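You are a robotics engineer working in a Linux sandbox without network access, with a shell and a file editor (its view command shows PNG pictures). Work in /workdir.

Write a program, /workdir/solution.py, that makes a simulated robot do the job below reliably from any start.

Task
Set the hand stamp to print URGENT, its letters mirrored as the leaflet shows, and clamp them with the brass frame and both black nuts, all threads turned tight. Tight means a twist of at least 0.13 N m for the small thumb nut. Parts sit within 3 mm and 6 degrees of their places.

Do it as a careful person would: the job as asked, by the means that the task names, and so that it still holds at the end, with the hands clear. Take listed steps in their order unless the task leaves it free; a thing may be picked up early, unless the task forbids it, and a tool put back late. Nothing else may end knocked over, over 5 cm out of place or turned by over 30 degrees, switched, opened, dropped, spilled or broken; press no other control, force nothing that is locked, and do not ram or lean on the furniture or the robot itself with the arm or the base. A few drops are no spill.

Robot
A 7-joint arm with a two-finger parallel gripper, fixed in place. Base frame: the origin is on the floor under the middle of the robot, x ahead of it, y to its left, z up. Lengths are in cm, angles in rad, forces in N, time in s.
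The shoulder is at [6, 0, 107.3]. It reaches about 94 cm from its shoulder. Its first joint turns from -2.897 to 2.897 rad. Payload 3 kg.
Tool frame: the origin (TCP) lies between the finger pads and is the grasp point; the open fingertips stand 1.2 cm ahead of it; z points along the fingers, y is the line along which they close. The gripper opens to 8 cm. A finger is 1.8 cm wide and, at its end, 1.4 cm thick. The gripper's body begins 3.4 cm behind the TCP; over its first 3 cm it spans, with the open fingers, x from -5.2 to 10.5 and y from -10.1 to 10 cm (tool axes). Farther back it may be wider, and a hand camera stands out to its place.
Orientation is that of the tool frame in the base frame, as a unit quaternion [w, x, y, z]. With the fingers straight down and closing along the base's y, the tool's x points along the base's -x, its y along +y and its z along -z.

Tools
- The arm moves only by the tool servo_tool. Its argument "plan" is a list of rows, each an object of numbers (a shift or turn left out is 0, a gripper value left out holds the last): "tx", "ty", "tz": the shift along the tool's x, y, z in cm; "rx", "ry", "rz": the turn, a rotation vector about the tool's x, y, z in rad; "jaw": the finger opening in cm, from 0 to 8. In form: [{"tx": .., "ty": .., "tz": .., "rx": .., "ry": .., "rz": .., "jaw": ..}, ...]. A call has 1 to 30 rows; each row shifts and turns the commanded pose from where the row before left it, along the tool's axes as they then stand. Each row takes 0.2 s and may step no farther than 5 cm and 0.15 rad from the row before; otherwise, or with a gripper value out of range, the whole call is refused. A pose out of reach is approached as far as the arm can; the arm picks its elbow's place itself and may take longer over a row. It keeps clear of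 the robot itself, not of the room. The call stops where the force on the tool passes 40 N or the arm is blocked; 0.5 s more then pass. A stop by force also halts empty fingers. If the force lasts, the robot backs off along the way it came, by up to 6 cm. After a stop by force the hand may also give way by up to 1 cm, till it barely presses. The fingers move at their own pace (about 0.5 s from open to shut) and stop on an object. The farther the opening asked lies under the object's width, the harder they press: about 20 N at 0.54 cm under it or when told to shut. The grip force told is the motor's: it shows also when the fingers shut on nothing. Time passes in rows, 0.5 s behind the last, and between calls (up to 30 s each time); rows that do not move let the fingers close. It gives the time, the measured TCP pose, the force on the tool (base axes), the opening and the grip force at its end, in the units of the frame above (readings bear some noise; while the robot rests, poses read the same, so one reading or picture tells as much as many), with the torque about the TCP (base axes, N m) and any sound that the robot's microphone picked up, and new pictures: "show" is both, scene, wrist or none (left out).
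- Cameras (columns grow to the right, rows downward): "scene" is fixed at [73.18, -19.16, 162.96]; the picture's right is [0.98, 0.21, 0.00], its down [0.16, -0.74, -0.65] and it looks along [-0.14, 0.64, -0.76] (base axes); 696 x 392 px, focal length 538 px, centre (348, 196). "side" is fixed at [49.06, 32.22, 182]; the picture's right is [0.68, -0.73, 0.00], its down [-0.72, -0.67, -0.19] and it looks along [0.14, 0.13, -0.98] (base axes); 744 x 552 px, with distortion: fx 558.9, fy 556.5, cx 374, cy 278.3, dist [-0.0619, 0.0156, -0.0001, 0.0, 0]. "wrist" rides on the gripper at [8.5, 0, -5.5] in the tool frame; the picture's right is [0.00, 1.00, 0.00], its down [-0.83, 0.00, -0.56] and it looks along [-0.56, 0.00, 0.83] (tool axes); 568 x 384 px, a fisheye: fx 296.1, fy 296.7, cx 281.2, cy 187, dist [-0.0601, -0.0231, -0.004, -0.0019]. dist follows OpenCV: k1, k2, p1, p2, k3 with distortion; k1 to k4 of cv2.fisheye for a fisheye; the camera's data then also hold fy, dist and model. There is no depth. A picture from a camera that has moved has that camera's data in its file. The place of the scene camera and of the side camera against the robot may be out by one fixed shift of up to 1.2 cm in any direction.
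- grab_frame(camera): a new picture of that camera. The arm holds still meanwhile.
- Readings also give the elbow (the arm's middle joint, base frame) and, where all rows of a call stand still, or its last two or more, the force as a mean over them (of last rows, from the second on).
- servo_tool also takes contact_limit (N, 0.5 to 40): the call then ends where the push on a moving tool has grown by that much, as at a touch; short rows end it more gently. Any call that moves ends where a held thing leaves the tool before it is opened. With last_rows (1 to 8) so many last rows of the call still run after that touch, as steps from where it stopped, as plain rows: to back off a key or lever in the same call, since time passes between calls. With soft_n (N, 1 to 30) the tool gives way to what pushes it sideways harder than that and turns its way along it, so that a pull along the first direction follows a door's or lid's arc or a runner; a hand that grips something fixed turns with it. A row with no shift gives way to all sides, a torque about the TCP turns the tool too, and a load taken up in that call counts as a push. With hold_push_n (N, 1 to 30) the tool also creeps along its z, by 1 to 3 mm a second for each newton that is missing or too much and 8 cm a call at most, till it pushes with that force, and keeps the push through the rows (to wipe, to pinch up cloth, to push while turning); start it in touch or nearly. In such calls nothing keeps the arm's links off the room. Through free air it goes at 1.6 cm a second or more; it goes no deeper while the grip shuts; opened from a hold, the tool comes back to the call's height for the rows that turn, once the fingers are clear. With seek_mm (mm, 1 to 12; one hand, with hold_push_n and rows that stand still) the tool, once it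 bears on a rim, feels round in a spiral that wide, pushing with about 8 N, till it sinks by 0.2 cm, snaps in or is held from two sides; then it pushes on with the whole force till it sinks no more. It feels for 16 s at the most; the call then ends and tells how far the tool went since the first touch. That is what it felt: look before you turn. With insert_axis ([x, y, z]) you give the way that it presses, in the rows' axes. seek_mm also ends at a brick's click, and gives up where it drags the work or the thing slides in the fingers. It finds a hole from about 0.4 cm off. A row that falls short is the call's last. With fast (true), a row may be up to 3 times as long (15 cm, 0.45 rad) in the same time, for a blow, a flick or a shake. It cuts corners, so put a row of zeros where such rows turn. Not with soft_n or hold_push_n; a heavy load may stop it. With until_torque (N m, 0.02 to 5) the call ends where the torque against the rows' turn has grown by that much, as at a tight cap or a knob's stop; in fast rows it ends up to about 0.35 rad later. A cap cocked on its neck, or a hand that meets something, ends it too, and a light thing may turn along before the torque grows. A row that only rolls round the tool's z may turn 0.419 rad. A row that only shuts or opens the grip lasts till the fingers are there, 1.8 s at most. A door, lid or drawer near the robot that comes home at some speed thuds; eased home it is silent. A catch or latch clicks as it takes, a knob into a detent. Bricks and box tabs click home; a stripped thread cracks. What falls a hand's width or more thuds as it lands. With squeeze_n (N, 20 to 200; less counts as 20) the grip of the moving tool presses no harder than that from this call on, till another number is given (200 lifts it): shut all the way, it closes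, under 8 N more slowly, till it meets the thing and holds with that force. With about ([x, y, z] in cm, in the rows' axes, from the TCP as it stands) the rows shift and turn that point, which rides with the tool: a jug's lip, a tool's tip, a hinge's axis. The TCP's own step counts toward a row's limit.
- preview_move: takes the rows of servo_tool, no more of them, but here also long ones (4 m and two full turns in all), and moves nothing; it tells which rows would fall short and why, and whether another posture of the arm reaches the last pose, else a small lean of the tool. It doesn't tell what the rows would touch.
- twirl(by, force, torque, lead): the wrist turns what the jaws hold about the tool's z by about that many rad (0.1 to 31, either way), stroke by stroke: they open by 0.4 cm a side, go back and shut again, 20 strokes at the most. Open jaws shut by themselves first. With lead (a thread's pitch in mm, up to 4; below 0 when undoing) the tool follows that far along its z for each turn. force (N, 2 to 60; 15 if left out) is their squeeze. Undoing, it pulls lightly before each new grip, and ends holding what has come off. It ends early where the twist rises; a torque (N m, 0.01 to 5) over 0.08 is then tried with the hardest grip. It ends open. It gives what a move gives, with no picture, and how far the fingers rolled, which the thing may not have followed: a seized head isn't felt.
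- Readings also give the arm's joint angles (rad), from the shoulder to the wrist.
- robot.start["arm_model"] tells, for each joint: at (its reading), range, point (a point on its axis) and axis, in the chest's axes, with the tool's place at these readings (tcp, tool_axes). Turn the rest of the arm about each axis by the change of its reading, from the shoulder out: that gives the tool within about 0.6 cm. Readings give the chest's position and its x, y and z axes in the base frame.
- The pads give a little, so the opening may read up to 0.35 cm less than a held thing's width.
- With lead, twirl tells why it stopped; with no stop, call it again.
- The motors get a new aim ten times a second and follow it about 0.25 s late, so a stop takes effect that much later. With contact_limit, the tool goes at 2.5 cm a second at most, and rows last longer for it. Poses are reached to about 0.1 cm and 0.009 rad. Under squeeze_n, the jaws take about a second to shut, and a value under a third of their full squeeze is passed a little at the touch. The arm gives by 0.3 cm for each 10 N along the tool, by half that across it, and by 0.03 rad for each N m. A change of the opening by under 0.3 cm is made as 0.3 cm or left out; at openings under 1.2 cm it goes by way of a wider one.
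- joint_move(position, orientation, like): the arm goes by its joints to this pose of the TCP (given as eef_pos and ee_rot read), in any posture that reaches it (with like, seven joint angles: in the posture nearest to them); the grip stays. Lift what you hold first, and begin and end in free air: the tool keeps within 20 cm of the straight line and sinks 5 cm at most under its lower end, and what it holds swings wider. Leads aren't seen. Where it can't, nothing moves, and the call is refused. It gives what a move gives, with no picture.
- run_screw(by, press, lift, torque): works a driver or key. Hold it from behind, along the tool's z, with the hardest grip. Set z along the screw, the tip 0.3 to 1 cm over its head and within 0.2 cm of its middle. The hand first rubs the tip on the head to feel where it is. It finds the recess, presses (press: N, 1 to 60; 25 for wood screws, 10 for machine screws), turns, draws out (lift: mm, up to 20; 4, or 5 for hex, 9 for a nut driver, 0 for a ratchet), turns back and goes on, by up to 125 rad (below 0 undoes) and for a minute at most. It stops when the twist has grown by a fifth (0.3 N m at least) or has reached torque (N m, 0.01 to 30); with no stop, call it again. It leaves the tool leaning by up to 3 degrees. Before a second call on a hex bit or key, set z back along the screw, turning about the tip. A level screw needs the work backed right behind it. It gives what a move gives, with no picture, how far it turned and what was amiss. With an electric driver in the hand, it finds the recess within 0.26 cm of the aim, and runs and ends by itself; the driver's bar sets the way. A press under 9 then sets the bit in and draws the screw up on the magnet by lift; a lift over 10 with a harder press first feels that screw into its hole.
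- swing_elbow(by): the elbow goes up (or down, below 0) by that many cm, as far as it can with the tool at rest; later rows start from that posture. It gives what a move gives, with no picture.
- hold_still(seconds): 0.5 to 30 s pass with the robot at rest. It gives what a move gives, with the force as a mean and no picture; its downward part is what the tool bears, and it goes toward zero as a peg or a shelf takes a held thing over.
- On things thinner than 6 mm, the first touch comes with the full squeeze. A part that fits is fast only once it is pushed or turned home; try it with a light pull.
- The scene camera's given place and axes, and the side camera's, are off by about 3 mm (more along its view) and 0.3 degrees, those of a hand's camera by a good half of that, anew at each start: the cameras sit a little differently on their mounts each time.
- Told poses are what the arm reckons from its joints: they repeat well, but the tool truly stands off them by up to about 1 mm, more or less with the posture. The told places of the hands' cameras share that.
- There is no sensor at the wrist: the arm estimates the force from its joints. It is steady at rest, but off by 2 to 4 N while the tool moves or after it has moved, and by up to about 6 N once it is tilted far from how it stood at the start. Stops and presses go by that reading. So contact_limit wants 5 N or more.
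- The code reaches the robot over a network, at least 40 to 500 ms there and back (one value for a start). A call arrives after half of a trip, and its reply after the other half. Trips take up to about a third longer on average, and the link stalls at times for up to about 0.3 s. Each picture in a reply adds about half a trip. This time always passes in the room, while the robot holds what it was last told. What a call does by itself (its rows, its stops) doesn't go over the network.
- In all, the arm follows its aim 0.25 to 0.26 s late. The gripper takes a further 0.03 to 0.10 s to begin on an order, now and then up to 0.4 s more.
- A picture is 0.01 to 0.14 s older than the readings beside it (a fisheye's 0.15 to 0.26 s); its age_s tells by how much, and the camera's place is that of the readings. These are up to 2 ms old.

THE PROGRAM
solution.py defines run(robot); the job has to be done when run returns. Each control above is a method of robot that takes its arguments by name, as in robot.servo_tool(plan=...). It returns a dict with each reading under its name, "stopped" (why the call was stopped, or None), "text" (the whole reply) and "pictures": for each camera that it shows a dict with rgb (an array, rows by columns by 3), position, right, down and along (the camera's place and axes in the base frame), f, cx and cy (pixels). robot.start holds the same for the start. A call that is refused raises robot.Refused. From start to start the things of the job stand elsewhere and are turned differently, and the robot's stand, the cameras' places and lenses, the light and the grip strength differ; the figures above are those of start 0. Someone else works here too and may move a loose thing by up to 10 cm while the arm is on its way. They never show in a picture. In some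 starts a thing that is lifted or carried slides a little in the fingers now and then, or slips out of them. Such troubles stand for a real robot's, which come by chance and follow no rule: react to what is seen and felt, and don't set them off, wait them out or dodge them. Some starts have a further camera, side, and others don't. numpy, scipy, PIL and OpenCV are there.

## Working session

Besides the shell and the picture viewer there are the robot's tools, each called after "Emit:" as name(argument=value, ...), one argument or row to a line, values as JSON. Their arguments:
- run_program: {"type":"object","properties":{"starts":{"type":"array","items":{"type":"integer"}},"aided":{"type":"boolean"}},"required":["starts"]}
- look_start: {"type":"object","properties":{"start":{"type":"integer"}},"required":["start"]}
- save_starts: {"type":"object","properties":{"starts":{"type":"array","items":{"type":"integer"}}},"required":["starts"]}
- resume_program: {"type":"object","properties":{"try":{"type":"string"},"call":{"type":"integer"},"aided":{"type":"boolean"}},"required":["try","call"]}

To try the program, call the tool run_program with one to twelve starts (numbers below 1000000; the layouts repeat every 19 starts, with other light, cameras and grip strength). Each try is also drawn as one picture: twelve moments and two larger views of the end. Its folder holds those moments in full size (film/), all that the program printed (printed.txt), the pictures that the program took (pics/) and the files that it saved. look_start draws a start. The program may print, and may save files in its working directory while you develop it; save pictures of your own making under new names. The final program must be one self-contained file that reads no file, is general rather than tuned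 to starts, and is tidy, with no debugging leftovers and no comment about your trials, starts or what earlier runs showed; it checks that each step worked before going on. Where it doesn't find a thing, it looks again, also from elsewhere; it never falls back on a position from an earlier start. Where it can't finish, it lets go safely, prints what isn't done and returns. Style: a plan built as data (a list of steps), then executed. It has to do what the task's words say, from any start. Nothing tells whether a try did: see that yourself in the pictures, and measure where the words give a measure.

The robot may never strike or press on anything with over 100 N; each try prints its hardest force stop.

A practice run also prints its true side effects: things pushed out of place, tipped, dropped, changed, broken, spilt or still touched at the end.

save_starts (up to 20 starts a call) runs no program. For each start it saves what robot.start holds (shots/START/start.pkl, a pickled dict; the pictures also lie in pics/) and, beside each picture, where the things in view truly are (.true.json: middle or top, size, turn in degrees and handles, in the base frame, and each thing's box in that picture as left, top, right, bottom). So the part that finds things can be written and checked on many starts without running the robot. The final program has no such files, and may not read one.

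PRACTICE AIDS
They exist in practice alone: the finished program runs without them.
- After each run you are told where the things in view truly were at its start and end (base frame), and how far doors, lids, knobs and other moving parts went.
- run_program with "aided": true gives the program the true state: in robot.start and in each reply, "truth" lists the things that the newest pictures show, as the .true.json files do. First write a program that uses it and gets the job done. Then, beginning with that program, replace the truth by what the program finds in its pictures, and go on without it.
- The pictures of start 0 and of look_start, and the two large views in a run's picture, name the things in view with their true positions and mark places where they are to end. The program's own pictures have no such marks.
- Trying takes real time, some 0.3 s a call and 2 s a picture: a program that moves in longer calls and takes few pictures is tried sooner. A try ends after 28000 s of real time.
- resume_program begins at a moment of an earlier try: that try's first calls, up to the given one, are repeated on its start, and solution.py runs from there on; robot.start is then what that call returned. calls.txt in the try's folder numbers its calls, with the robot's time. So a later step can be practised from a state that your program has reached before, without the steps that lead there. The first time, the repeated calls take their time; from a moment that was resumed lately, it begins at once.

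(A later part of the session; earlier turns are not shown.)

```bash
cd /workdir && ls && wc -l src/*.py && cat src/10_geom.py src/20_view.py
```

```text
b.sh
base.py
cam.py
dev.py
edge.py
ex1.py
ex2.py
ex3.py
ex4.py
glyphs.pkl
hs.py
lst.py
m1.py
m2.py
m3.py
m4.py
m5.py
m6.py
m7.py
m8.py
mont.py
pics
runs
shots
show.py
solution.py
src
start0
t.py
tail.py
v
x1.py
x10.py
x11.py
x2.py
x3.py
x4.py
x5.py
x6.py
x7.py
x8.py
x9.py
xl.py
  114 src/10_geom.py
  186 src/20_view.py
   22 src/25_calib.py
   97 src/30_arm.py
   75 src/35_parts.py
  110 src/40_find.py
   14 src/dbg.py
  618 total
import functools
import itertools
from dataclasses import dataclass

import cv2
import numpy as np
from scipy import ndimage
from scipy.spatial.transform import Rotation

DEG = np.pi / 180


class Trouble(Exception):
    """A step did not work out."""


# ---------------------------------------------------------------- poses

def pose(shift=(0, 0, 0), turn=(0, 0, 0)):
    """A 4 x 4 pose from a shift and a rotation vector."""
    T = np.eye(4)
    T[:3, :3] = cv2.Rodrigues(np.array(turn, float))[0]
    T[:3, 3] = shift
    return T


def at(x=0.0, y=0.0, z=0.0, yaw=0.0):
    return pose((x, y, z), (0, 0, yaw))


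def inv(T):
    return np.linalg.inv(T)


def put(T, points):
    return np.asarray(points, float) @ T[:3, :3].T + T[:3, 3]


def turn_of(T):
    return Rotation.from_matrix(T[:3, :3]).as_rotvec()


def yaw_of(T):
    return np.arctan2(T[1, 0], T[0, 0])


def tilt_of(T):
    return np.arccos(np.clip(T[2, 2], -1, 1))


def apart(A, B):
    return np.linalg.norm(A[:3, 3] - B[:3, 3])


def level(T, z):
    """The pose set upright at height z."""
    return at(T[0, 3], T[1, 3], z, yaw_of(T))


def wrap(angle):
    return (angle + np.pi) % (2 * np.pi) - np.pi


class Box:
    """A box, given by its spans along the axes of a pose."""

    def __init__(self, xs, ys, zs, T=np.eye(4)):
        spans = np.array([xs, ys, zs], float)
        self.half = np.abs(spans[:, 1] - spans[:, 0]) / 2
        self.T = T @ pose(spans.mean(1))

    def moved(self, T):
        return Box(*np.outer(self.half, (-1, 1)), T @ self.T)

    def local(self, points):
        return (points - self.T[:3, 3]) @ self.T[:3, :3]

    def distance(self, points):
        out = np.abs(self.local(points)) - self.half
        return np.linalg.norm(np.maximum(out, 0), axis=-1) + np.minimum(out.max(-1), 0)

    def skin(self, step):
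        """Points all over the box."""
        axes = [np.linspace(-h, h, int(np.ceil(2 * h / step)) + 1) for h in self.half]
        grid = np.stack(np.meshgrid(*axes), -1).reshape(-1, 3)
        return put(self.T, grid[(np.abs(grid) > self.half - 1e-6).any(1)])

    def hides(self, eye, points):
        """Which points the box hides from the eye."""
        a = self.local(eye)
        d = self.local(points) - a + 1e-9
        t0, t1 = (-self.half - a) / d, (self.half - a) / d
        enter, leave = np.minimum(t0, t1).max(-1), np.maximum(t0, t1).min(-1)
        return (enter < leave) & (leave > 0) & (enter < 0.995)


# ---------------------------------------------------------------- the hand

TIP = 1.2
DOWN = pose(turn=(0, np.pi, 0))
MOUNT = pose((8.5, 0, -5.5), (0, -0.5976, 0)) @ at(yaw=np.pi / 2)
HAND = [Box((-2.6, 2.6), (-10.1, 10.1), (-11, -3.4)), Box((-5.3, -2.6), (-1.7, 1.7), (-9, -3.9))]
STALK = [Box((2.6, 10.6), (-1.8, 1.8), (-11, -3.9)), Box((-6, 6), (-9, 9), (-24, -11))]


def fingers(gap):
    """The two fingers as boxes in the tool frame."""
    boxes = []
    for side in (-1, 1):
        y = side * (gap / 2 + np.array([0, 1.4, 0.7, 2.1, 2.7]))
        boxes += [Box((-0.9, 0.9), y[[0, 1]], (-0.75, TIP)),
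                  Box((-1.0, 1.0), y[[2, 3]], (-1.6, -0.75)),
                  Box((-1.05, 1.05), y[[2, 4]], (-3.4, -1.6))]
    return boxes


# ---------------------------------------------------------------- pictures

TONES = {
    'grey': lambda r, g, b: (r + g + b) / 3,
    'blue': lambda r, g, b: b,
    'red': lambda r, g, b: 200 * (r - g) / (r + g + 10),
    'brass': lambda r, g, b: 400 * (g - 0.6 * r - 0.4 * b) / (r + g + 10),
    'wood': lambda r, g, b: 200 * (r - b) / (r + b + 40),
}


class View:
    """A picture of the hand's fisheye camera, with what hides the scene from it."""

    def __init__(self, picture, eye, blockers=()):
        self.rgb = picture['rgb'].astype(np.float32)
        self.focal = np.array([picture['f'], picture['fy']])
        self.centre = np.array([picture['cx'], picture['cy']])
        self.lens = np.r_[picture['dist'][::-1], 1]
        self.eye = eye
        self.place = eye[:3, 3]
        self.blockers = list(blockers)
        self.tones = {}

    def tone(self, name):
        if name not in self.tones:
            self.tones[name] = TONES[name](*np.moveaxis(self.rgb, 2, 0))
        return self.tones[name]

    def project(self, points):
        q = (points - self.place) @ self.eye[:3, :3]
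        r = np.hypot(q[..., 0], q[..., 1]) + 1e-9
        angle = np.minimum(np.arctan2(r, q[..., 2]), 1.3)
        return self.centre + self.focal * q[..., :2] * (angle * np.polyval(self.lens, angle ** 2) / r)[..., None]

    def on_plane(self, pixels, z):
        """Where the pixels' rays meet the level plane at height z."""
        q = (np.asarray(pixels, float) - self.centre) / self.focal
        r = np.linalg.norm(q, axis=-1, keepdims=True) + 1e-9
        angle = r
        for _ in range(8):
            angle = r / np.polyval(self.lens, np.minimum(angle, 1.3) ** 2)
        rays = np.concatenate([q / r * np.sin(angle), np.cos(angle)], -1) @ self.eye[:3, :3].T
        return self.place + rays * (z - self.place[2]) / np.minimum(rays[..., 2:], -0.05)

    def sees(self, points, margin=4):
        uv = self.project(points)
        seen = (uv > margin).all(-1) & (uv < np.array(self.rgb.shape[1::-1]) - margin).all(-1)
        seen &= np.linalg.norm(uv - self.centre, axis=-1) < 280 - margin
        for box in self.blockers:
            seen &= ~box.hides(self.place, points)
        return seen

    def sample(self, tone, uv):
        return ndimage.map_coordinates(self.tone(tone), [uv[..., 1], uv[..., 0]], order=1, mode='nearest')


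def grid(T, half_x, half_y, step):
    """Points on the xy plane of a pose; rows run along its y."""
    x, y = (np.arange(-round(h / step), round(h / step) + 1) * step for h in (half_x, half_y))
    x, y = np.meshgrid(x, y)
    return put(T, np.stack([x, y, 0 * x], -1))


class Outline:
    """Edges of a flat face that stands out in one tone, anticlockwise round it.

    With a wall, the face is the top of a prism that shows in the same tone all over."""

    def __init__(self, loops, z, tone, sign=1, wall=0.0, step=0.25, trim=0.15, closed=True):
        self.loops = [np.array(loop, float) for loop in loops]
        self.z, self.tone, self.sign, self.wall = z, tone, sign, wall
        points, along = [], []
        for loop in self.loops:
            for a, b in zip(loop, np.roll(loop, -1, 0) if closed else loop[1:]):
                length = np.linalg.norm(b - a)
                count = int(max(length - 2 * trim, 0) / step) + 1
                for s in length / 2 + (np.arange(count) - (count - 1) / 2) * step:
                    points.append([*(a + (b - a) * s / length), z])
                    along.append([*(b - a) / length, 0])
        self.points, self.along = np.array(points), np.array(along)
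        self.out = np.cross(self.along, [0, 0, 1])
        if wall:
            self.mask = np.zeros((400, 400), np.uint8)
            cv2.fillPoly(self.mask, [np.int32(np.round(loop * 100 + 200)) for loop in self.loops], 1)

    def covers(self, points, eye):
        """Whether the prism is seen from the eye (own frame) in line with these points."""
        covered = np.zeros(points.shape[:-1], bool)
        for z in np.linspace(self.z - self.wall, self.z, 4):
            q = eye[:2] + (points - eye)[..., :2] * (z - eye[2]) / (points[..., 2:] - eye[2])
            q = np.clip(np.round(q * 100 + 200), 0, 399).astype(int)
            covered |= self.mask[q[..., 1], q[..., 0]] > 0
        return covered

    def visible(self, eye):
        """The points of the silhouette, seen from the eye (own frame), and which of them count."""
        points = self.points.copy()
        if not self.wall:
            return points, np.full(len(points), eye[2] > self.z)
        points[((eye - points) * self.out).sum(1) > 0, 2] -= self.wall
        clear = ~self.covers(points + 0.03 * self.out, eye) & ~self.covers(points + 0.1 * self.out, eye)
        return points, clear & (eye[2] > self.z)


def rectangle(x, y):
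    return [(-x, -y), (x, -y), (x, y), (-x, y)]


def circle(radius, x=0.0, count=16):
    """The polygon whose sides touch the circle."""
    a = np.arange(count) * 2 * np.pi / count
    return np.c_[np.cos(a), np.sin(a)] * radius / np.cos(np.pi / count) + (x, 0)


def find_edges(view, tone, sign, points, along, out, reach):
    """For each model point, the steepest fall of the tone across its edge, within reach pixels."""
    uv = view.project(points)
    tangent = view.project(points + 0.01 * along) - uv
    normal = tangent[:, ::-1] * [1, -1] / (np.linalg.norm(tangent, axis=1, keepdims=True) + 1e-12)
    normal *= np.sign(((view.project(points + 0.01 * out) - uv) * normal).sum(1, keepdims=True))
    s = np.arange(-reach - 2, reach + 2.01, 0.25)
    slope = 4 * ndimage.gaussian_filter1d(view.sample(tone, uv[:, None] + s[:, None] * normal[:, None]), 3, order=1)
    slope = -sign * slope if sign else np.abs(slope)
    k = np.argmax((slope * (1 - 0.4 * (s / reach) ** 2))[:, 8:-8], 1) + 8
    i = np.arange(len(k))
    for _ in range(2):
        k = np.clip(k + np.argmax([slope[i, k - 1], slope[i, k] + 1e-6, slope[i, k + 1]], 0) - 1, 7, len(s) - 8)
    a, b, c = slope[i, k - 1], slope[i, k], slope[i, k + 1]
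    offset = s[k] + 0.25 * np.clip((a - c) / (2 * (a - 2 * b + c) - 1e-9), -1, 1)
    return uv + offset[:, None] * normal, normal, np.where((b >= a) & (b >= c), b, 0)


def solve(residuals, spread, start=None, rounds=4):
    """Robust least squares on pixel residuals, with each unknown held near 0 by its spread."""
    spread = np.asarray(spread, float)
    free = np.flatnonzero(spread)
    x = np.zeros(len(spread)) if start is None else start.copy()
    r = residuals(x)
    J = np.array([(residuals(x + 1e-4 * np.eye(len(x))[k]) - r) / 1e-4 for k in free]).T
    for _ in range(rounds):
        weight = 1 / (1 + (r / max(0.3, 1.5 * np.median(np.abs(r)))) ** 2)
        prior = 1 / spread[free] ** 2
        step = np.linalg.solve((J.T * weight) @ J + np.diag(prior), -(J.T * weight) @ r - prior * x[free])
        x[free] += step
        r = r + J @ step
    return x, r


FLAT = (1, 1, 0, 0, 0, 0.3)
RAISED = (1, 1, 0.5, 0, 0, 0.3)
FREE = (1, 1, 0.5, 0.2, 0.2, 0.3)


def fit(outlines, guess, views, spread=FLAT, reaches=(5, 3, 2, 2), floor=4):
    """Moves a model from its guessed pose onto the edges in the views.

    The spread tells how far each of its own six axes may give. Returns the pose and the share of
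    the visible edge points that agree with it."""
    x, share = np.zeros(7), 0.0
    T = guess
    for reach in reaches:
        found, expected = [], 0
        for view, line in itertools.product(views, outlines):
            points, ok = line.visible(put(inv(T), view.place))
            ok = ok & view.sees(put(T, points))
            if not ok.any():
                continue
            expected += ok.sum()
            uv, normal, strength = find_edges(view, line.tone, line.sign, put(T, points[ok]),
                                              line.along[ok] @ T[:3, :3].T, line.out[ok] @ T[:3, :3].T, reach)
            good = strength > floor
            found.append((view, points[ok][good], uv[good], normal[good]))
        if sum(len(f[1]) for f in found) < 10:
            return T, 0.0

        def residuals(x):
            moved = guess @ pose(x[:3], x[3:6])
            return np.concatenate([((v.project(put(moved, p)) - uv) * n).sum(1) for v, p, uv, n in found]) + x[6]

        x, r = solve(residuals, (*spread, 0.3), x)
        T = guess @ pose(x[:3], x[3:6])
        share = (np.abs(r) < 0.8).sum() / expected
    return T, share
```

```bash
cd /workdir && cat src/25_calib.py src/30_arm.py src/35_parts.py
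```

```text
def find_mount(picture):
    """The hand camera's pose in the tool frame, from the borders of the wide open finger pads."""
    points, along, out = [], [], []
    for side, s in itertools.product((-1, 1), np.linspace(-0.6, 0.6, 12)):
        points += [(0.95, side * (4.885 - 0.017 * s), 0.3 + s), (s, side * 4.74, -0.645)]
        along += [(0, 0, 1), (1, 0, 0)]
        out += [(0, side, 0)] * 2
    points, along, out = (np.array(a, float) for a in (points, along, out))

    def view(x):
        return View(picture, pose(x[:3]) @ MOUNT @ pose(turn=x[3:]))

    x = np.zeros(6)
    for reach in (14, 8, 3, 2):
        uv, normal, strength = find_edges(view(x), 'grey', -1, points, along, out, reach)
        good = strength > 4
        if good.sum() < 30:
            return None
        x, r = solve(lambda x: ((view(x).project(points) - uv) * normal).sum(1)[good], [1] * 3 + [0.003] * 3, x)
    return view(x).eye if np.percentile(np.abs(r), 80) < 0.7 else None


# ---------------------------------------------------------------- the arm

SHOULDER = np.array([6.0, 0.0, 107.3])


def bearing(point):
    return np.arctan2(point[1] - SHOULDER[1], point[0] - SHOULDER[0])


def stretch(T):
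    """How far from the shoulder the wrist has to be for a tool pose."""
    flange = put(T, (0, 0, -20.7)) - SHOULDER
    along = flange @ T[:3, 2]
    return np.hypot(along, np.sqrt(flange @ flange - along ** 2) - 8.8)


def split(T):
    """A tool pose as place, twist and lean; the twist is counted as the last joint can take it."""
    R = (T @ DOWN)[:3, :3]
    axis = np.cross([0, 0, 1], R[2])
    lean = -axis / (np.linalg.norm(axis) + 1e-12) * np.arccos(np.clip(R[2, 2], -1, 1))
    twist = yaw_of(T @ DOWN @ pose(turn=-lean))
    middle = bearing(T[:3, 3]) + 45 * DEG
    return np.r_[T[:3, 3], middle + wrap(twist - middle), lean[:2]]


def join(v):
    return at(*v[:4]) @ pose(turn=(v[4], v[5], 0)) @ DOWN


def between(A, B, step=4.0, turn=0.13):
    """Tool poses from A (left out) to B, a row apart."""
    a, b = split(A), split(B)
    n = max(np.linalg.norm((b - a)[:3]) / step, np.linalg.norm((b - a)[3:]) * 1.1 / turn)
    return [join(a + (b - a) * s) for s in np.linspace(0, 1, int(n) + 2)[1:]]


def rows_through(start, steps):
    """The rows for a list of tool poses and finger openings, and the pose at their end."""
    rows = []
    for step in steps:
        if np.isscalar(step):
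            rows.append({'jaw': float(step)})
        else:
            D = inv(start) @ step
            rows.append(dict(zip(('tx', 'ty', 'tz', 'rx', 'ry', 'rz'), np.r_[D[:3, 3], turn_of(D)].round(6).tolist())))
            start = step
    return rows, start


class Arm:
    """Moves the tool to poses in the base frame and keeps the newest readings."""

    def __init__(self, robot):
        self.robot = robot
        self.mount = MOUNT
        self.note(robot.start)
        self.aim = self.pose

    def note(self, reply):
        self.reply = reply
        self.pose = pose(reply['eef_pos'], Rotation.from_quat(np.roll(reply['ee_rot'], -1)).as_rotvec())
        self.gap = reply['finger_gap']
        self.force = np.array(reply.get('mean force', reply['ft_force']), float)
        return reply

    def follow(self, steps, jaw=None, rest=0, **options):
        """Runs through tool poses and finger openings; tells whether it got to the end."""
        steps = list(steps)
        while steps or rest:
            count = len(steps) if len(steps) + rest <= 30 else min(30, len(steps))
            rows, end = rows_through(self.aim, steps[:count])
            steps = steps[count:]
            if len(rows) + rest <= 30 and not steps:
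                rows, rest = rows + [{'tx': 0.0} for _ in range(rest)], 0
            if jaw is not None:
                rows[0]['jaw'], jaw = float(jaw), None
            reply = self.note(self.robot.servo_tool(plan=rows, **options))
            self.aim = end
            if reply['stopped'] or 'out of reach' in reply['text']:
                self.aim = self.pose
                return False
        return True

    def move(self, *poses, step=4.0, **options):
        path = [self.aim]
        for T in poses:
            path += between(path[-1], T, step)
        return self.follow(path[1:], **options)

    def reaches(self, *poses):
        path = [self.aim]
        for T in poses:
            path += between(path[-1], T, 25, 0.9)
        return 'fall short' not in self.robot.preview_move(plan=rows_through(self.aim, path[1:])[0])['text']


# ---------------------------------------------------------------- the things of the job

# The blocks' widths and the corners of their raised, mirrored letters (x, y in 0.1 mm).
LETTERS = {
    'U': (1.8, [[-77, 75, -77, -17, -70, -39, -51, -60, -17, -73, 17, -73, 51, -60, 70, -39, 77, -17, 77, 75,
                 49, 75, 49, -19, 38, -34, 16, -45, -16, -45, -38, -34, -49, -19, -49, 75]]),
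    'R': (1.7, [[72, 74, -11, 74, -40, 68, -64, 50, -72, 26, -61, 2, -33, -16, -19, -14, -71, -74, -37, -74,
                 13, -19, 44, -19, 44, -74, 72, -74], [44, 46, 44, 9, -18, 9, -47, 27, -19, 46]]),
    'G': (1.9, [[-82, 8, -81, -30, -64, -54, -30, -72, 12, -74, 51, -62, 76, -36, 82, 5, 74, 40, 46, 65, 6, 75,
                 -35, 70, -70, 49, -53, 29, -19, 46, 17, 46, 45, 33, 54, 12, 51, -27, 26, -44, -11, -47,
                 -38, -37, -48, -22, -3, -20, -3, 8]]),
    'E': (1.5, [[-61, 75, -61, 47, 32, 47, 32, 17, -46, 17, -46, -11, 32, -11, 32, -47, -61, -47, -61, -75,
                 61, -75, 61, 75]]),
    'N': (2.0, [[-86, 74, -86, -74, -62, -74, 59, 36, 59, -74, 86, -74, 86, 74, 62, 74, -59, -36, -59, 74]]),
    'T': (1.6, [[-67, 75, -67, 47, -14, 47, -14, -75, 14, -75, 14, 47, 67, 47, 67, 75]]),
    'F': (1.4, [[-55, 75, -55, 47, 28, 47, 28, 15, -41, 15, -41, -13, 28, -13, 28, -75, 55, -75, 55, 75]]),
    'C': (1.8, [[-55, -58, -20, -73, 15, -73, 48, -58, 68, -32, 71, 4, 66, 36, 42, 62, 7, 75, -30, 72, -67, 48,
                 -49, 32, -14, 49, 21, 44, 41, 27, 44, -1, 40, -28, 18, -44, -11, -48, -34, -41]]),
}
WORD = 'URGENT'

# The holder's frame lies in the middle of its top face, x to the right and y away from the robot.
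HOLDER_HEIGHT = 8.2
CHANNEL_END, CHANNEL_DEPTH = 5.3, 0.8
STUD_X, STUD_HEIGHT = 7.95, 1.2
HOLDER_FACE = Outline([rectangle(9.3, 1.8)], 0, 'blue')
STAND = [Box((-9.3, 9.3), (-1.8, 1.8), (-HOLDER_HEIGHT, 0)),
         Box((-10.4, 10.4), (-2.9, 2.9), (-HOLDER_HEIGHT, -0.6)),
         Box((-12.3, 12.3), (-1.5, 1.5), (-HOLDER_HEIGHT, -6.5))]
STUDS = [Box((x - 0.2, x + 0.2), (-0.2, 0.2), (0, STUD_HEIGHT)) for x in (-STUD_X, STUD_X)]


@dataclass(eq=False)
class Part:
    """A loose part; its frame lies in the middle of its underside."""
    name: str
    size: tuple
    outlines: list
    pose: np.ndarray = None
    fitted: bool = False

    def box(self, T=None):
        x, y, z = self.size
        return Box((-x / 2, x / 2), (-y / 2, y / 2), (0, z), self.pose if T is None else T)


def letter_block(letter):
    width, loops = LETTERS[letter]
    glyph = Outline([np.reshape(loop, (-1, 2)) / 100 for loop in loops], 2.4, 'red', wall=0.2, step=0.1, trim=0.06)
    return Part(letter, (width, 2.4, 2.4), [glyph])


def brass_frame():
    loops = [rectangle(9.3, 1.8), rectangle(5.31, 0.93)[::-1]]
    loops += [circle(0.25, x, 8)[::-1] for x in (-STUD_X, STUD_X)]
    return Part('frame', (18.6, 3.6, 0.4), [Outline(loops, 0.4, 'brass')])


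def thumb_nut():
    return Part('nut', (2.14, 2.14, 1.0), [Outline([circle(1.07)], 1.0, 'wood', -1),
                                          Outline([circle(0.27, count=12)], 1.0, 'blue', -1)])


PAD = grid(pose((0, 0, 0.3), (np.pi / 2, 0, 0)), 0.9, 0.9, 0.05).reshape(-1, 3)


def pinch(point, bite, yaw, lean=0.0):
    """The tool pose whose pads reach down by bite below a point and are centred there."""
    T = at(yaw=yaw) @ pose(turn=(0, lean, 0)) @ DOWN
    pad = put(T, PAD)
    low = pad[:, 2].min()
    middle = pad[pad[:, 2] < low + bite].mean(0)
    return pose(point - np.r_[middle[:2], low + bite]) @ T
```

```bash
cd /workdir && cat src/40_find.py; cat src/dbg.py tail.py b.sh; cat xl.py
```

```text
# ---------------------------------------------------------------- finding things

def patches(mask, least):
    """The pixels (x, y) of each connected patch of a mask."""
    labels, _ = ndimage.label(mask, np.ones((3, 3)))
    for k, (rows, cols) in enumerate(ndimage.find_objects(labels), 1):
        y, x = np.nonzero(labels[rows, cols] == k)
        if len(x) >= least:
            yield np.c_[x + cols.start, y + rows.start]


def spots(view, mask, z, radii, reach):
    """The middles of the mask's patches that have one of these radii on the level plane at z."""
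    for pixels in patches(mask, 12):
        middle, radius = cv2.minEnclosingCircle(np.float32(view.on_plane(pixels, z)[:, :2]))
        point = np.array([*middle, z])
        ray = view.place - point
        near = np.linalg.norm(ray) < min(reach, 2 * ray[2])
        if near and radii[0] < radius < radii[1] and view.sees(grid(pose(point), 0.8, 0.8, 0.8)).all():
            yield point


def find_bars(view, tone, sign, z, span, window, count):
    """Likely poses of an 18.6 x 3.6 face at height z, with a window in it or none."""
    step = 0.3
    points = grid(at(*view.on_plane(view.centre - (0, 60), z)), span, span, step)
    image, seen = sign * view.sample(tone, view.project(points)), view.sees(points)
    image[~seen] = np.median(image[seen])
    yaws, scores = np.arange(0, 180, 4) * DEG, []
    for yaw in yaws:
        x, y, _ = np.abs(np.moveaxis(grid(at(yaw=-yaw), 11, 11, step), 2, 0))
        face = (x < 9.3) & (y < 1.8) & ~(window & (x < 5.3) & (y < 0.9))
        round_it = (x < 10.5) & (y < 2.8) & ~face
        scores.append(cv2.filter2D(image, -1, face / face.sum() - round_it / round_it.sum()))
    best, which = np.max(scores, 0), np.argmax(scores, 0)
    for _ in range(count):
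        cell = np.unravel_index(np.argmax(best), best.shape)
        yield at(*points[cell], yaws[which[cell]])
        best[np.linalg.norm(points - points[cell], axis=-1) < 6] = -np.inf


def find_holder(view, z):
    """The holder's pose, or None."""
    fits = [fit([HOLDER_FACE], T, [view], RAISED, (8, 5, 3, 2)) for T in find_bars(view, 'wood', -1, z, 50, False, 4)]
    T, share = max(fits, key=lambda f: f[1])
    if share < 0.5:
        return None
    return T if T[:3, 1] @ (T[:3, 3] - SHOULDER) > 0 else T @ at(yaw=np.pi)


def find_frame(view, table):
    """The brass frame's pose, or None."""
    outlines = brass_frame().outlines
    for T in find_bars(view, 'brass', 1, table + 1.5, 30, True, 2):
        T, share = fit(outlines, T @ at(z=-0.4), [view], (1, 1, 1, 0.03, 0.05, 0.1), (10, 6, 3, 2))
        ends = put(T, [(x, y, 0.4) for x, y in rectangle(9.3, 1.8)])
        if share > 0.5 and view.sees(ends).sum() >= 3 and -0.6 < T[2, 3] - table < 3:
            return T
    return None


def find_nuts(view, table):
    """The poses of the nuts that lie flat on the table."""
    wood = view.tone('wood')
    for point in spots(view, wood < np.median(wood) - 28, table + 1, (0.8, 1.7), 34):
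        T, share = fit(thumb_nut().outlines, at(*point[:2], table), [view], (1, 1, 0, 0, 0, 0))
        if share > 0.4:
            yield T


def normalised(rows):
    rows = rows - rows.mean(-1, keepdims=True)
    return rows / (np.linalg.norm(rows, axis=-1, keepdims=True) + 1e-9)


@functools.cache
def stencils():
    """Each letter at each turn, as small pictures."""
    names, pictures = [], []
    for letter in LETTERS:
        mask = cv2.GaussianBlur(np.float32(letter_block(letter).outlines[0].mask), (0, 0), 10)
        for yaw in np.arange(0, 360, 6) * DEG:
            x, y, _ = np.int32(np.moveaxis(grid(at(yaw=-yaw), 1.2, 1.2, 0.1), 2, 0) * 100 + 200)
            names.append((letter, yaw))
            pictures.append(mask[y, x].ravel())
    return names, normalised(np.array(pictures))


def read_letter(view, face):
    """How well, which letter and with which pose of its block a face near this pose is matched."""
    names, pictures = stencils()
    image = view.sample('red', view.project(grid(face, 1.6, 1.6, 0.1)))
    windows = np.lib.stride_tricks.sliding_window_view(image, (25, 25))
    scores = normalised(windows.reshape(9, 9, -1)) @ pictures.T
    row, col, k = np.unravel_index(np.argmax(scores), scores.shape)
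    letter, yaw = names[k]
    return scores.max(), letter, face @ at((col - 4) * 0.1, (row - 4) * 0.1, -2.35, yaw)


def find_letters(view, table):
    """The letters and poses of the blocks that stand upright on the table."""
    red = view.tone('red')
    for point in spots(view, red > np.median(red) + 25, table + 2.35, (0.6, 1.5), 28):
        score, letter, T = read_letter(view, pose(point))
        if score > 0.8:
            T, share = fit(letter_block(letter).outlines, T, [view], FLAT, (3, 2, 2))
            if share > 0.6:
                yield letter, T


import pickle as _pk
_LOG = []
_note = Arm.note
def _n(self, reply):
    _LOG.append((getattr(self, 'tag', ''), dict(reply)))
    return _note(self, reply)
Arm.note = _n
def dump(): _pk.dump(_LOG, open('log.pkl', 'wb'))
def say(arm, tag=''):
    r = arm.reply; e = inv(arm.aim) @ arm.pose
    extra = [l for l in r['text'].split('\n') if l.split(':')[0] not in ('time_s','eef_pos','ee_rot','ft_force','ft_torque','finger_gap','grasp_force','joint angles','elbow','chest position','chest axes','mean force','stops so far',"joints allow a turn about the tool's z of")]
    print(tag, 't', r['time_s'], r['eef_pos'], 'e', e[:3, 3].round(2), (turn_of(e) / DEG).round(1), 'F', arm.force, 'M', r['ft_torque'], 'gap', r['finger_gap'], r['grasp_force'], *[l[:330] for l in extra])

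_run = run
def run(robot):
    try: _run(robot)
    finally: dump()
cat src/[0-9]*.py src/dbg.py "$@" tail.py > solution.py; python3 -c "import solution"
def raised(T,dz): return at(z=dz)@T
def look(a,extra=()):
    a.follow([],rest=2,show='wrist')
    return View(a.reply['pictures']['wrist'],a.pose@a.mount,[b.moved(a.pose) for b in fingers(a.gap)+HAND[:1]]+list(extra))
def six(T): return np.r_[T[:3,3],turn_of(T)/DEG].round(2)
def travel(a,T,jaw=None,z=89):
    up=lambda T:at(z=max(0,z-T[2,3]))@T
    a.move(up(a.aim)); a.move(up(T),T,jaw=jaw,contact_limit=None) if 0 else a.move(up(T),jaw=jaw); return a.move(T,contact_limit=15)
def settle(a,T,**k):
    a.move(T,rest=1,**k)
    for i in range(3):
        e=inv(a.pose)@T
        if np.linalg.norm(e[:3,3])<.04 and np.linalg.norm(turn_of(e))<.005: break
        a.move(a.aim@e,rest=1,**k)
def pick(a,p,G,w,spread=FLAT):
    travel(a,raised(p.pose@G,3.2),jaw=min(8,w+2))
    T,s=fit(p.outlines,p.pose,[look(a)],spread,(12,6,3,2)); p.pose=T
    a.move(T@G,contact_limit=12) or say(a,'stop')
    a.follow([],jaw=0,rest=4); held=inv(a.pose)@T
    a.move(raised(a.aim,2)); return held
def pk(s): return pickle.load(open(f'/workdir/shots/{s}/start.pkl','rb'))
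M18=np.array([[-0.000681, -0.826676, -0.562677, 8.564858], [0.999999, -0.001192, 0.000541, 0.164493], [-0.001118, -0.562676, 0.826677, -5.707393], [0.0, 0.0, 0.0, 1.0]])
```

```bash
cd /workdir && cat dev.py show.py; for f in x2 x4 x5 x9 x10 x11; do echo "=== $f"; cat $f.py; done; ls runs shots
```

```text
import pickle,glob,sys
exec(''.join(open(f).read() for f in sorted(glob.glob('/workdir/src/[0-9]*.py'))))
np.set_printoptions(precision=3,suppress=True,linewidth=170,sign=' ',floatmode='fixed')
def load(run): return pickle.load(open(glob.glob(f'/workdir/runs/{run:03d}_*/log.pkl')[0],'rb'))
def start(s): return pickle.load(open(f'/workdir/shots/{s}/start.pkl','rb'))
def tool(r): return pose(r['eef_pos'], Rotation.from_quat(np.roll(r['ee_rot'], -1)).as_rotvec())
def view(r,mount=MOUNT):
    T=tool(r); return View(r['pictures']['wrist'],T@mount,[b.moved(T) for b in fingers(r['finger_gap'])+HAND[:1]])
def save(n,im): cv2.imwrite(f'/workdir/v/{n}.png',np.clip(im[...,::-1] if im.ndim==3 else im,0,255).astype(np.uint8))
def ortho(v,T,hx,hy,st):
    uv=v.project(grid(T,hx,hy,st))[::-1].astype(np.float32); return cv2.remap(v.rgb,uv[...,0],uv[...,1],cv2.INTER_CUBIC)
def six(T): return np.r_[T[:3,3],turn_of(T)/DEG]
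def tile(ims,cols):
    ims=list(ims)
    while len(ims)%cols: ims.append(ims[0]*0)
    return np.vstack([np.hstack(ims[i:i+cols]) for i in range(0,len(ims),cols)])
def logs(run): return {int(p.split('start')[1].split('/')[0]):pickle.load(open(p,'rb')) for p in sorted(glob.glob(f'/workdir/runs/{run:03d}_*/log.pkl'))}
def truth(L):
    o={}
    for t,r in L:
        for th in r.get('truth',[]):
            if 'yaw' in th and 'centre' in th: o[th['name']+(str(round(th['centre'][0]))if 'nut' in th['name'] else '')]=at(*th['centre'],th['yaw']*DEG)
    return o
from dev import *
# show.py run cols scale x0 y0 x1 y1 [tags or indices]
run,cols,sc,x0,y0,x1,y1=int(sys.argv[1]),int(sys.argv[2]),float(sys.argv[3]),*map(int,sys.argv[4:8]); tags=sys.argv[8:]
ims=[]
for i,(t,r) in enumerate(load(run)):
    if i and 'wrist' in r['pictures'] and (not tags or str(i) in tags or any(t.startswith(g) for g in tags)):
        im=cv2.resize(r['pictures']['wrist']['rgb'][y0:y1,x0:x1].copy(),None,fx=sc,fy=sc,interpolation=cv2.INTER_CUBIC); cv2.putText(im,f'{i} {t}',(5,18),0,.6,(255,255,0),1); ims.append(im)
save('a',tile(ims,cols))
=== x2
def run(robot):
    a=Arm(robot); a.mount=find_mount(robot.start['pictures']['wrist'])
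    H=at(58.65,39.63,82.15,-44.85*DEG)
    TR={'U':(44.3,43.5,71),'R':(57.2,28,54),'G':(31.7,28.2,-161),'E':(51.5,11.2,27),'N':(31.6,42.8,-130),'T':(63.1,24.6,-31)}
    edge=CHANNEL_END; placed=[]
    for c in WORD:
        p=letter_block(c); p.pose=at(*TR[c][:2],74,TR[c][2]*DEG); w=p.size[0]
        y=0 if abs(wrap((TR[c][2]-45)*DEG-bearing(p.pose[:3,3])))<160*DEG else 180
        G=pinch((-(1.85-w)/2*(w<1.85),0,2.2),1.15,y*DEG,0)
        a.tag='pick'+c; held=pick(a,p,G,1.8)
        x=edge-w/2-.2
        travel(a,H@at(x,0,2.6)@inv(held))
        if a.gap<1: print('LOST',c); edge-=w; continue
        a.tag='over'+c; v=look(a)
        T,s=fit(p.outlines,a.pose@held,[v],(.2,.2,.1,.03,.03,.03)); print('in hand',y,six(inv(a.pose@held)@T),round(s,2)); held=inv(a.pose)@T
        v.blockers+=[p.box(T)]+[q.box() for q in placed]
        H2,s=fit([HOLDER_FACE],H,[v],(.3,.3,.1,0,0,.01)); print('holder',six(inv(H)@H2),round(s,2))
        if c=='T': x=edge-w/2-.06
        a.move(H2@at(x-.2,0,.6)@inv(held)); settle(a,H2@at(x,0,.25)@inv(held))
        a.move(at(z=-.93)@a.aim,step=.15,contact_limit=8); say(a,'down')
        a.move(H2@at(.22 if c!='T' else 0)@inv(H2)@a.aim,step=.1,contact_limit=8); say(a,'right')
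        a.tag='low'+c; look(a)
        a.follow([],jaw=1.8+.8,rest=3); a.move(raised(a.aim,2.5))
        a.tag='set'+c; T,s=fit(p.outlines,H2@at(x,0,-.75),[look(a)],(.3,.1,.3,.05,.05,.05),(10,5,3,2)); print('set',round(edge-w/2,2),six(inv(H2)@T),round(s,2))
        p.pose=T; placed.append(p); edge-=w
    a.tag='end'; travel(a,H@at(0,-1,7,90*DEG)@pose(turn=(0,.4,0))@DOWN,jaw=8); look(a)
    dump()
=== x4
def run(robot):
    a=Arm(robot); a.mount=M18
    H=at(58.65,39.63,82.17,-44.9*DEG)
    TR={'U':(44.3,43.5,71),'T':(63.1,24.6,-31)}
    for c,x in (('U',4.4),('T',-4.46)):
        p=letter_block(c); p.pose=at(*TR[c][:2],74,TR[c][2]*DEG); w=p.size[0]
        G=pinch((0,0,2.2),.55,90*DEG,0)
        a.tag='pick'+c; held=pick(a,p,G,w)
        travel(a,H@at(x,0,2.6)@inv(held))
        if a.gap<1: print('LOST',c); return
        a.tag='over'+c; v=look(a)
        v.blockers+=[p.box(a.pose@held),Box((-3.6,3.6),(-1,1),(0,1.7),H)]
        H2,s=fit([HOLDER_FACE],H,[v],(.3,.3,.1,0,0,.01)); print('holder',six(inv(H)@H2),round(s,2))
        a.move(H2@at(x*1.05,0,.6)@inv(held)); settle(a,H2@at(x,0,.15)@inv(held),contact_limit=8); say(a,'low')
        a.follow([],jaw=w+.8,rest=3); a.move(raised(a.aim,2.5))
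        a.tag='set'+c; T,s=fit(p.outlines,H2@at(x,0,-.75),[look(a)],(.3,.1,.3,.05,.05,.05),(10,5,3,2)); print('set',round(x,2),six(inv(H2)@T),round(s,2))
    a.tag='end'; travel(a,H@at(0,-1,7,90*DEG)@pose(turn=(0,.4,0))@DOWN,jaw=8); look(a)
    dump()
=== x5
def run(robot):
    a=Arm(robot); a.mount=M18
    H=at(58.65,39.63,82.2,-44.8*DEG)
    p=brass_frame(); p.pose=at(57.4,20,75.4,-45*DEG)
    G=pinch((0,0,.4),.8,180*DEG,0)
    travel(a,H@at(0,0,3.8)@G); a.tag='empty'; v=look(a,[Box((-5.3,5.3),(-1,1),(0,1.8),H)])
    H,s=fit([HOLDER_FACE],H,[v],(.3,.3,.1,0,0,.01)); print('holder',six(H),round(s,2))
    a.tag='pick'; held=pick(a,p,G,3.6); say(a,'held')
    travel(a,H@at(0,0,2.4)@inv(held)); say(a,'over')
    if a.gap<1: print('LOST'); return
    a.tag='over'; v=look(a)
    T,s=fit(p.outlines,a.pose@held,[v],(.3,.1,.2,.03,.03,.01),(8,4,3,2)); print('in hand',six(inv(a.pose@held)@T),round(s,2)); held=inv(a.pose)@T
    settle(a,H@at(0,0,1.9)@inv(held)); print(six(inv(H)@a.pose@held))
    for k in range(5):
        ok=a.move(at(z=-.3)@a.aim,step=.11,contact_limit=8,rest=2); say(a,'down'); print(six(inv(H)@a.pose@held))
        if not ok: break
    a.tag='low'; look(a)
    a.follow([],jaw=4.6,rest=3); say(a,'open'); look(a); a.move(raised(a.aim,3))
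    a.tag='set'; T,s=fit(p.outlines,H,[look(a,[Box((-5.3,5.3),(-.9,.9),(0,1.8),H)])],(.3,.1,.3,.05,.05,.05),(10,5,3,2)); print('set',six(inv(H)@T),round(s,2))
    a.tag='end'; travel(a,H@at(0,-1,7,90*DEG)@pose(turn=(0,.4,0))@DOWN,jaw=8); look(a)
    dump()
=== x9
def run(robot):
    a=Arm(robot); a.mount=M18
    H=at(58.67,39.62,82.2,-44.9*DEG)
    p=brass_frame(); p.pose=at(57.4,20,75.4,-45*DEG)
    G=pinch((-7.3,0,.4),.55,-90*DEG,32*DEG)
    P=lambda z,pitch:H@at(0,0,0)@at(5.31,0,z)@pose(turn=(0,pitch*DEG,0))@at(-5.29)
    travel(a,P(4,0)@G); a.tag='empty'; v=look(a,[Box((-5.3,5.3),(-1,1),(0,1.6),H)])
    H,s=fit([HOLDER_FACE],H,[v],(.3,.3,.1,0,0,.01)); print('holder',six(H),round(s,2))
    a.tag='pick'; held=pick(a,p,G,3.5); say(a,'held'); print(six(p.pose))
    for k in range(5):
        a.tag='lift'; v=look(a)
        T,s=fit(p.outlines,a.pose@held,[v],(.3,.2,.3,.03,.1,.02),(12,8,4,3,2)); print('lift',a.reply['time_s'],a.gap,six(inv(a.pose@held)@T),round(s,2)); held=inv(a.pose)@T
        if not a.move(raised(a.aim,1.5),step=.5): say(a); return
    travel(a,P(2.6,2)@inv(held)); say(a,'over')
    if a.gap<1: print('LOST'); return
    for k in range(3):
        a.tag='over'; v=look(a)
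        T,s=fit(p.outlines,a.pose@held,[v],(.3,.2,.3,.03,.05,.02),(8,4,3,2)); print('in hand',a.reply['time_s'],six(inv(a.pose@held)@T),round(s,2)); held=inv(a.pose)@T
    settle(a,P(1.75,5)@inv(held)); print(six(inv(H)@a.pose@held))
    for k in range(3):
        ok=a.move(at(z=-.27)@a.aim,step=.11,contact_limit=8,rest=2); say(a,'down'); print(six(inv(H)@a.pose@held))
        if not ok: break
    a.tag='low'; v=look(a); T,s=fit(p.outlines,a.pose@held,[v],(.3,.2,.3,.03,.05,.02),(8,4,3,2)); print('low',six(inv(H)@T),s)
    a.follow([],jaw=5,rest=3); say(a,'open'); look(a); a.move(raised(a.aim,3))
    a.tag='set'; T,s=fit(p.outlines,H,[look(a,[Box((-5.3,5.3),(-.9,.9),(0,1.6),H)])],(.3,.1,.3,.05,.05,.05),(10,5,3,2)); print('set',six(inv(H)@T),round(s,2))
    dump()
=== x10
def tr(a,n='small thumb nut'):
    return [(t['centre'],t['yaw']) for t in a.reply.get('truth',[]) if t['name']==n and t['centre'][2]>80]
def run(robot):
    a=Arm(robot); a.mount=M18
    H=at(58.65,39.62,82.2,-44.4*DEG)
    for xy,sx,lean,(a0,a1),st in (((50.7,17.2),1,45,(-80,-135),.14),((38.3,27),-1,0,(40,-40),.41)):
        p=thumb_nut(); p.pose=at(*xy,74,-45*DEG)
        G=pinch((0,0,1),.75,a0*DEG,lean*DEG) if not lean else pinch((0,0,1),.75,90*DEG,lean*DEG)
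        if lean: p.pose=p.pose@at(yaw=180*DEG); p.pose=at(*xy,74,(-45-60)*DEG)
        a.tag='pick'; held=pick(a,p,G,2.14,(1,1,0,0,0,0)); say(a,'held'); print(six(p.pose))
        G=pinch((0,0,1),.75,0,lean*DEG); held=inv(a.pose)@at(*(a.pose@held)[:3,3],split(a.pose)[3])
        S=lambda al,z=0:H@at(sx*STUD_X,0,STUD_HEIGHT+z,al*DEG)
        travel(a,S(a0,1.5)@inv(held))
        if a.gap<1: print('LOST'); continue
        a.tag='over'; v=look(a)
        T,s=fit(p.outlines,a.pose@held,[v],(.2,.1,.2,.0,.0,0),(8,4,3,2)); print('in hand',six(inv(a.pose@held)@T),round(s,2),tr(a))
        settle(a,S(a0,.2)@inv(held))
        ok=a.move(at(z=-.7)@a.aim,step=.08,contact_limit=8,rest=2); say(a,'down'); print(six(inv(S(a0))@a.pose@held))
        a.tag='low'; look(a); print(tr(a))
        n=int(abs(a1-a0)*DEG/st)+1
        c=(a.pose@held)[:2,3]; z=82.2+(.85 if lean else .65)-.25
        P=lambda al:at(*c,z,yaw_of(H)+al*DEG)@G
        fw=[P(al) for al in np.linspace(a0,a1,n+1)[1:]]; bw=[P(al) for al in np.linspace(a1,a0,n+1)[1:]]
        a.follow([2.6]); a.move(P(a0))
        for k in range(9):
            t=a.reply['time_s']
            ok=a.follow(([1.75]+fw+[fw[-1],2.6]+bw+[bw[-1]])*round(330/abs(a1-a0))); ok or say(a,'stroke')
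            a.follow([0]); m0=a.reply['ft_torque'][2]
            ok=a.follow([P(al) for al in np.linspace(a0,a0-36,13)[1:]],until_torque=.3); m1=a.reply['ft_torque'][2]; al=np.round(wrap(split(a.pose)[3]-yaw_of(H))/DEG-a0); F=a.force
            a.follow([2.6]); a.move(P(a0),show='wrist'); print(k,round(a.reply['time_s']-t),ok,m0,m1,al,F,tr(a)[-1:] if sx<0 else tr(a))
        a.move(raised(a.aim,3))
    a.tag='end'; travel(a,H@at(0,-1,7,90*DEG)@pose(turn=(0,.4,0))@DOWN,jaw=8); look(a)
=== x11
def run(robot):
    a=Arm(robot); a.mount=find_mount(robot.start['pictures']['wrist'])
    c=robot.start['pictures']['scene']; p=np.array(c['position']); d=np.array(c['along']); b=bearing(p+d*(74-p[2])/d[2])
    a.tag='over'; a.move(at(6,0,104,b)@at(62)@DOWN); look(a)
    h=[t for t in a.reply['truth']+robot.start['truth'] if t['name']=='stamp holder']
    if not h: print('no holder'); return
    H=at(*h[0]['centre'][:2],74,h[0]['yaw']*DEG); a.tag='lat'
    for x,y,yaw,lean in ((0,-4,90,0),(-14,-10,90,20),(-14,-22,90,20),(14,-22,90,20),(14,-10,90,0)):
        T=at(yaw=yaw_of(H)+yaw*DEG)@pose(turn=(0,lean*DEG,0))@DOWN
        eye=T@MOUNT; back=np.array([*(-eye[:2,2]*.5/ -eye[2,2]),1])*(21 if x else 27)
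        T[:3,3]=put(H,(x,y,0))+back-eye[:3,3]
        while stretch(T)>70: T[:2,3]-=(T[:2,3]-SHOULDER[:2])*.02
        a.move(T); look(a)
runs:
002_start18
003_start18
004_start18
005_start14
006_start18
007_start18
008_start18
009_start18
010_start18
011_start18
012_start18
013_start18
014_start18
015_start18
016_start18
017_start18
018_start19
018_start20
018_start21
018_start26
018_start29
018_start32
018_start36

shots:
0
1
10
11
12
13
14
15
16
17
18
2
3
4
5
6
7
8
9
```

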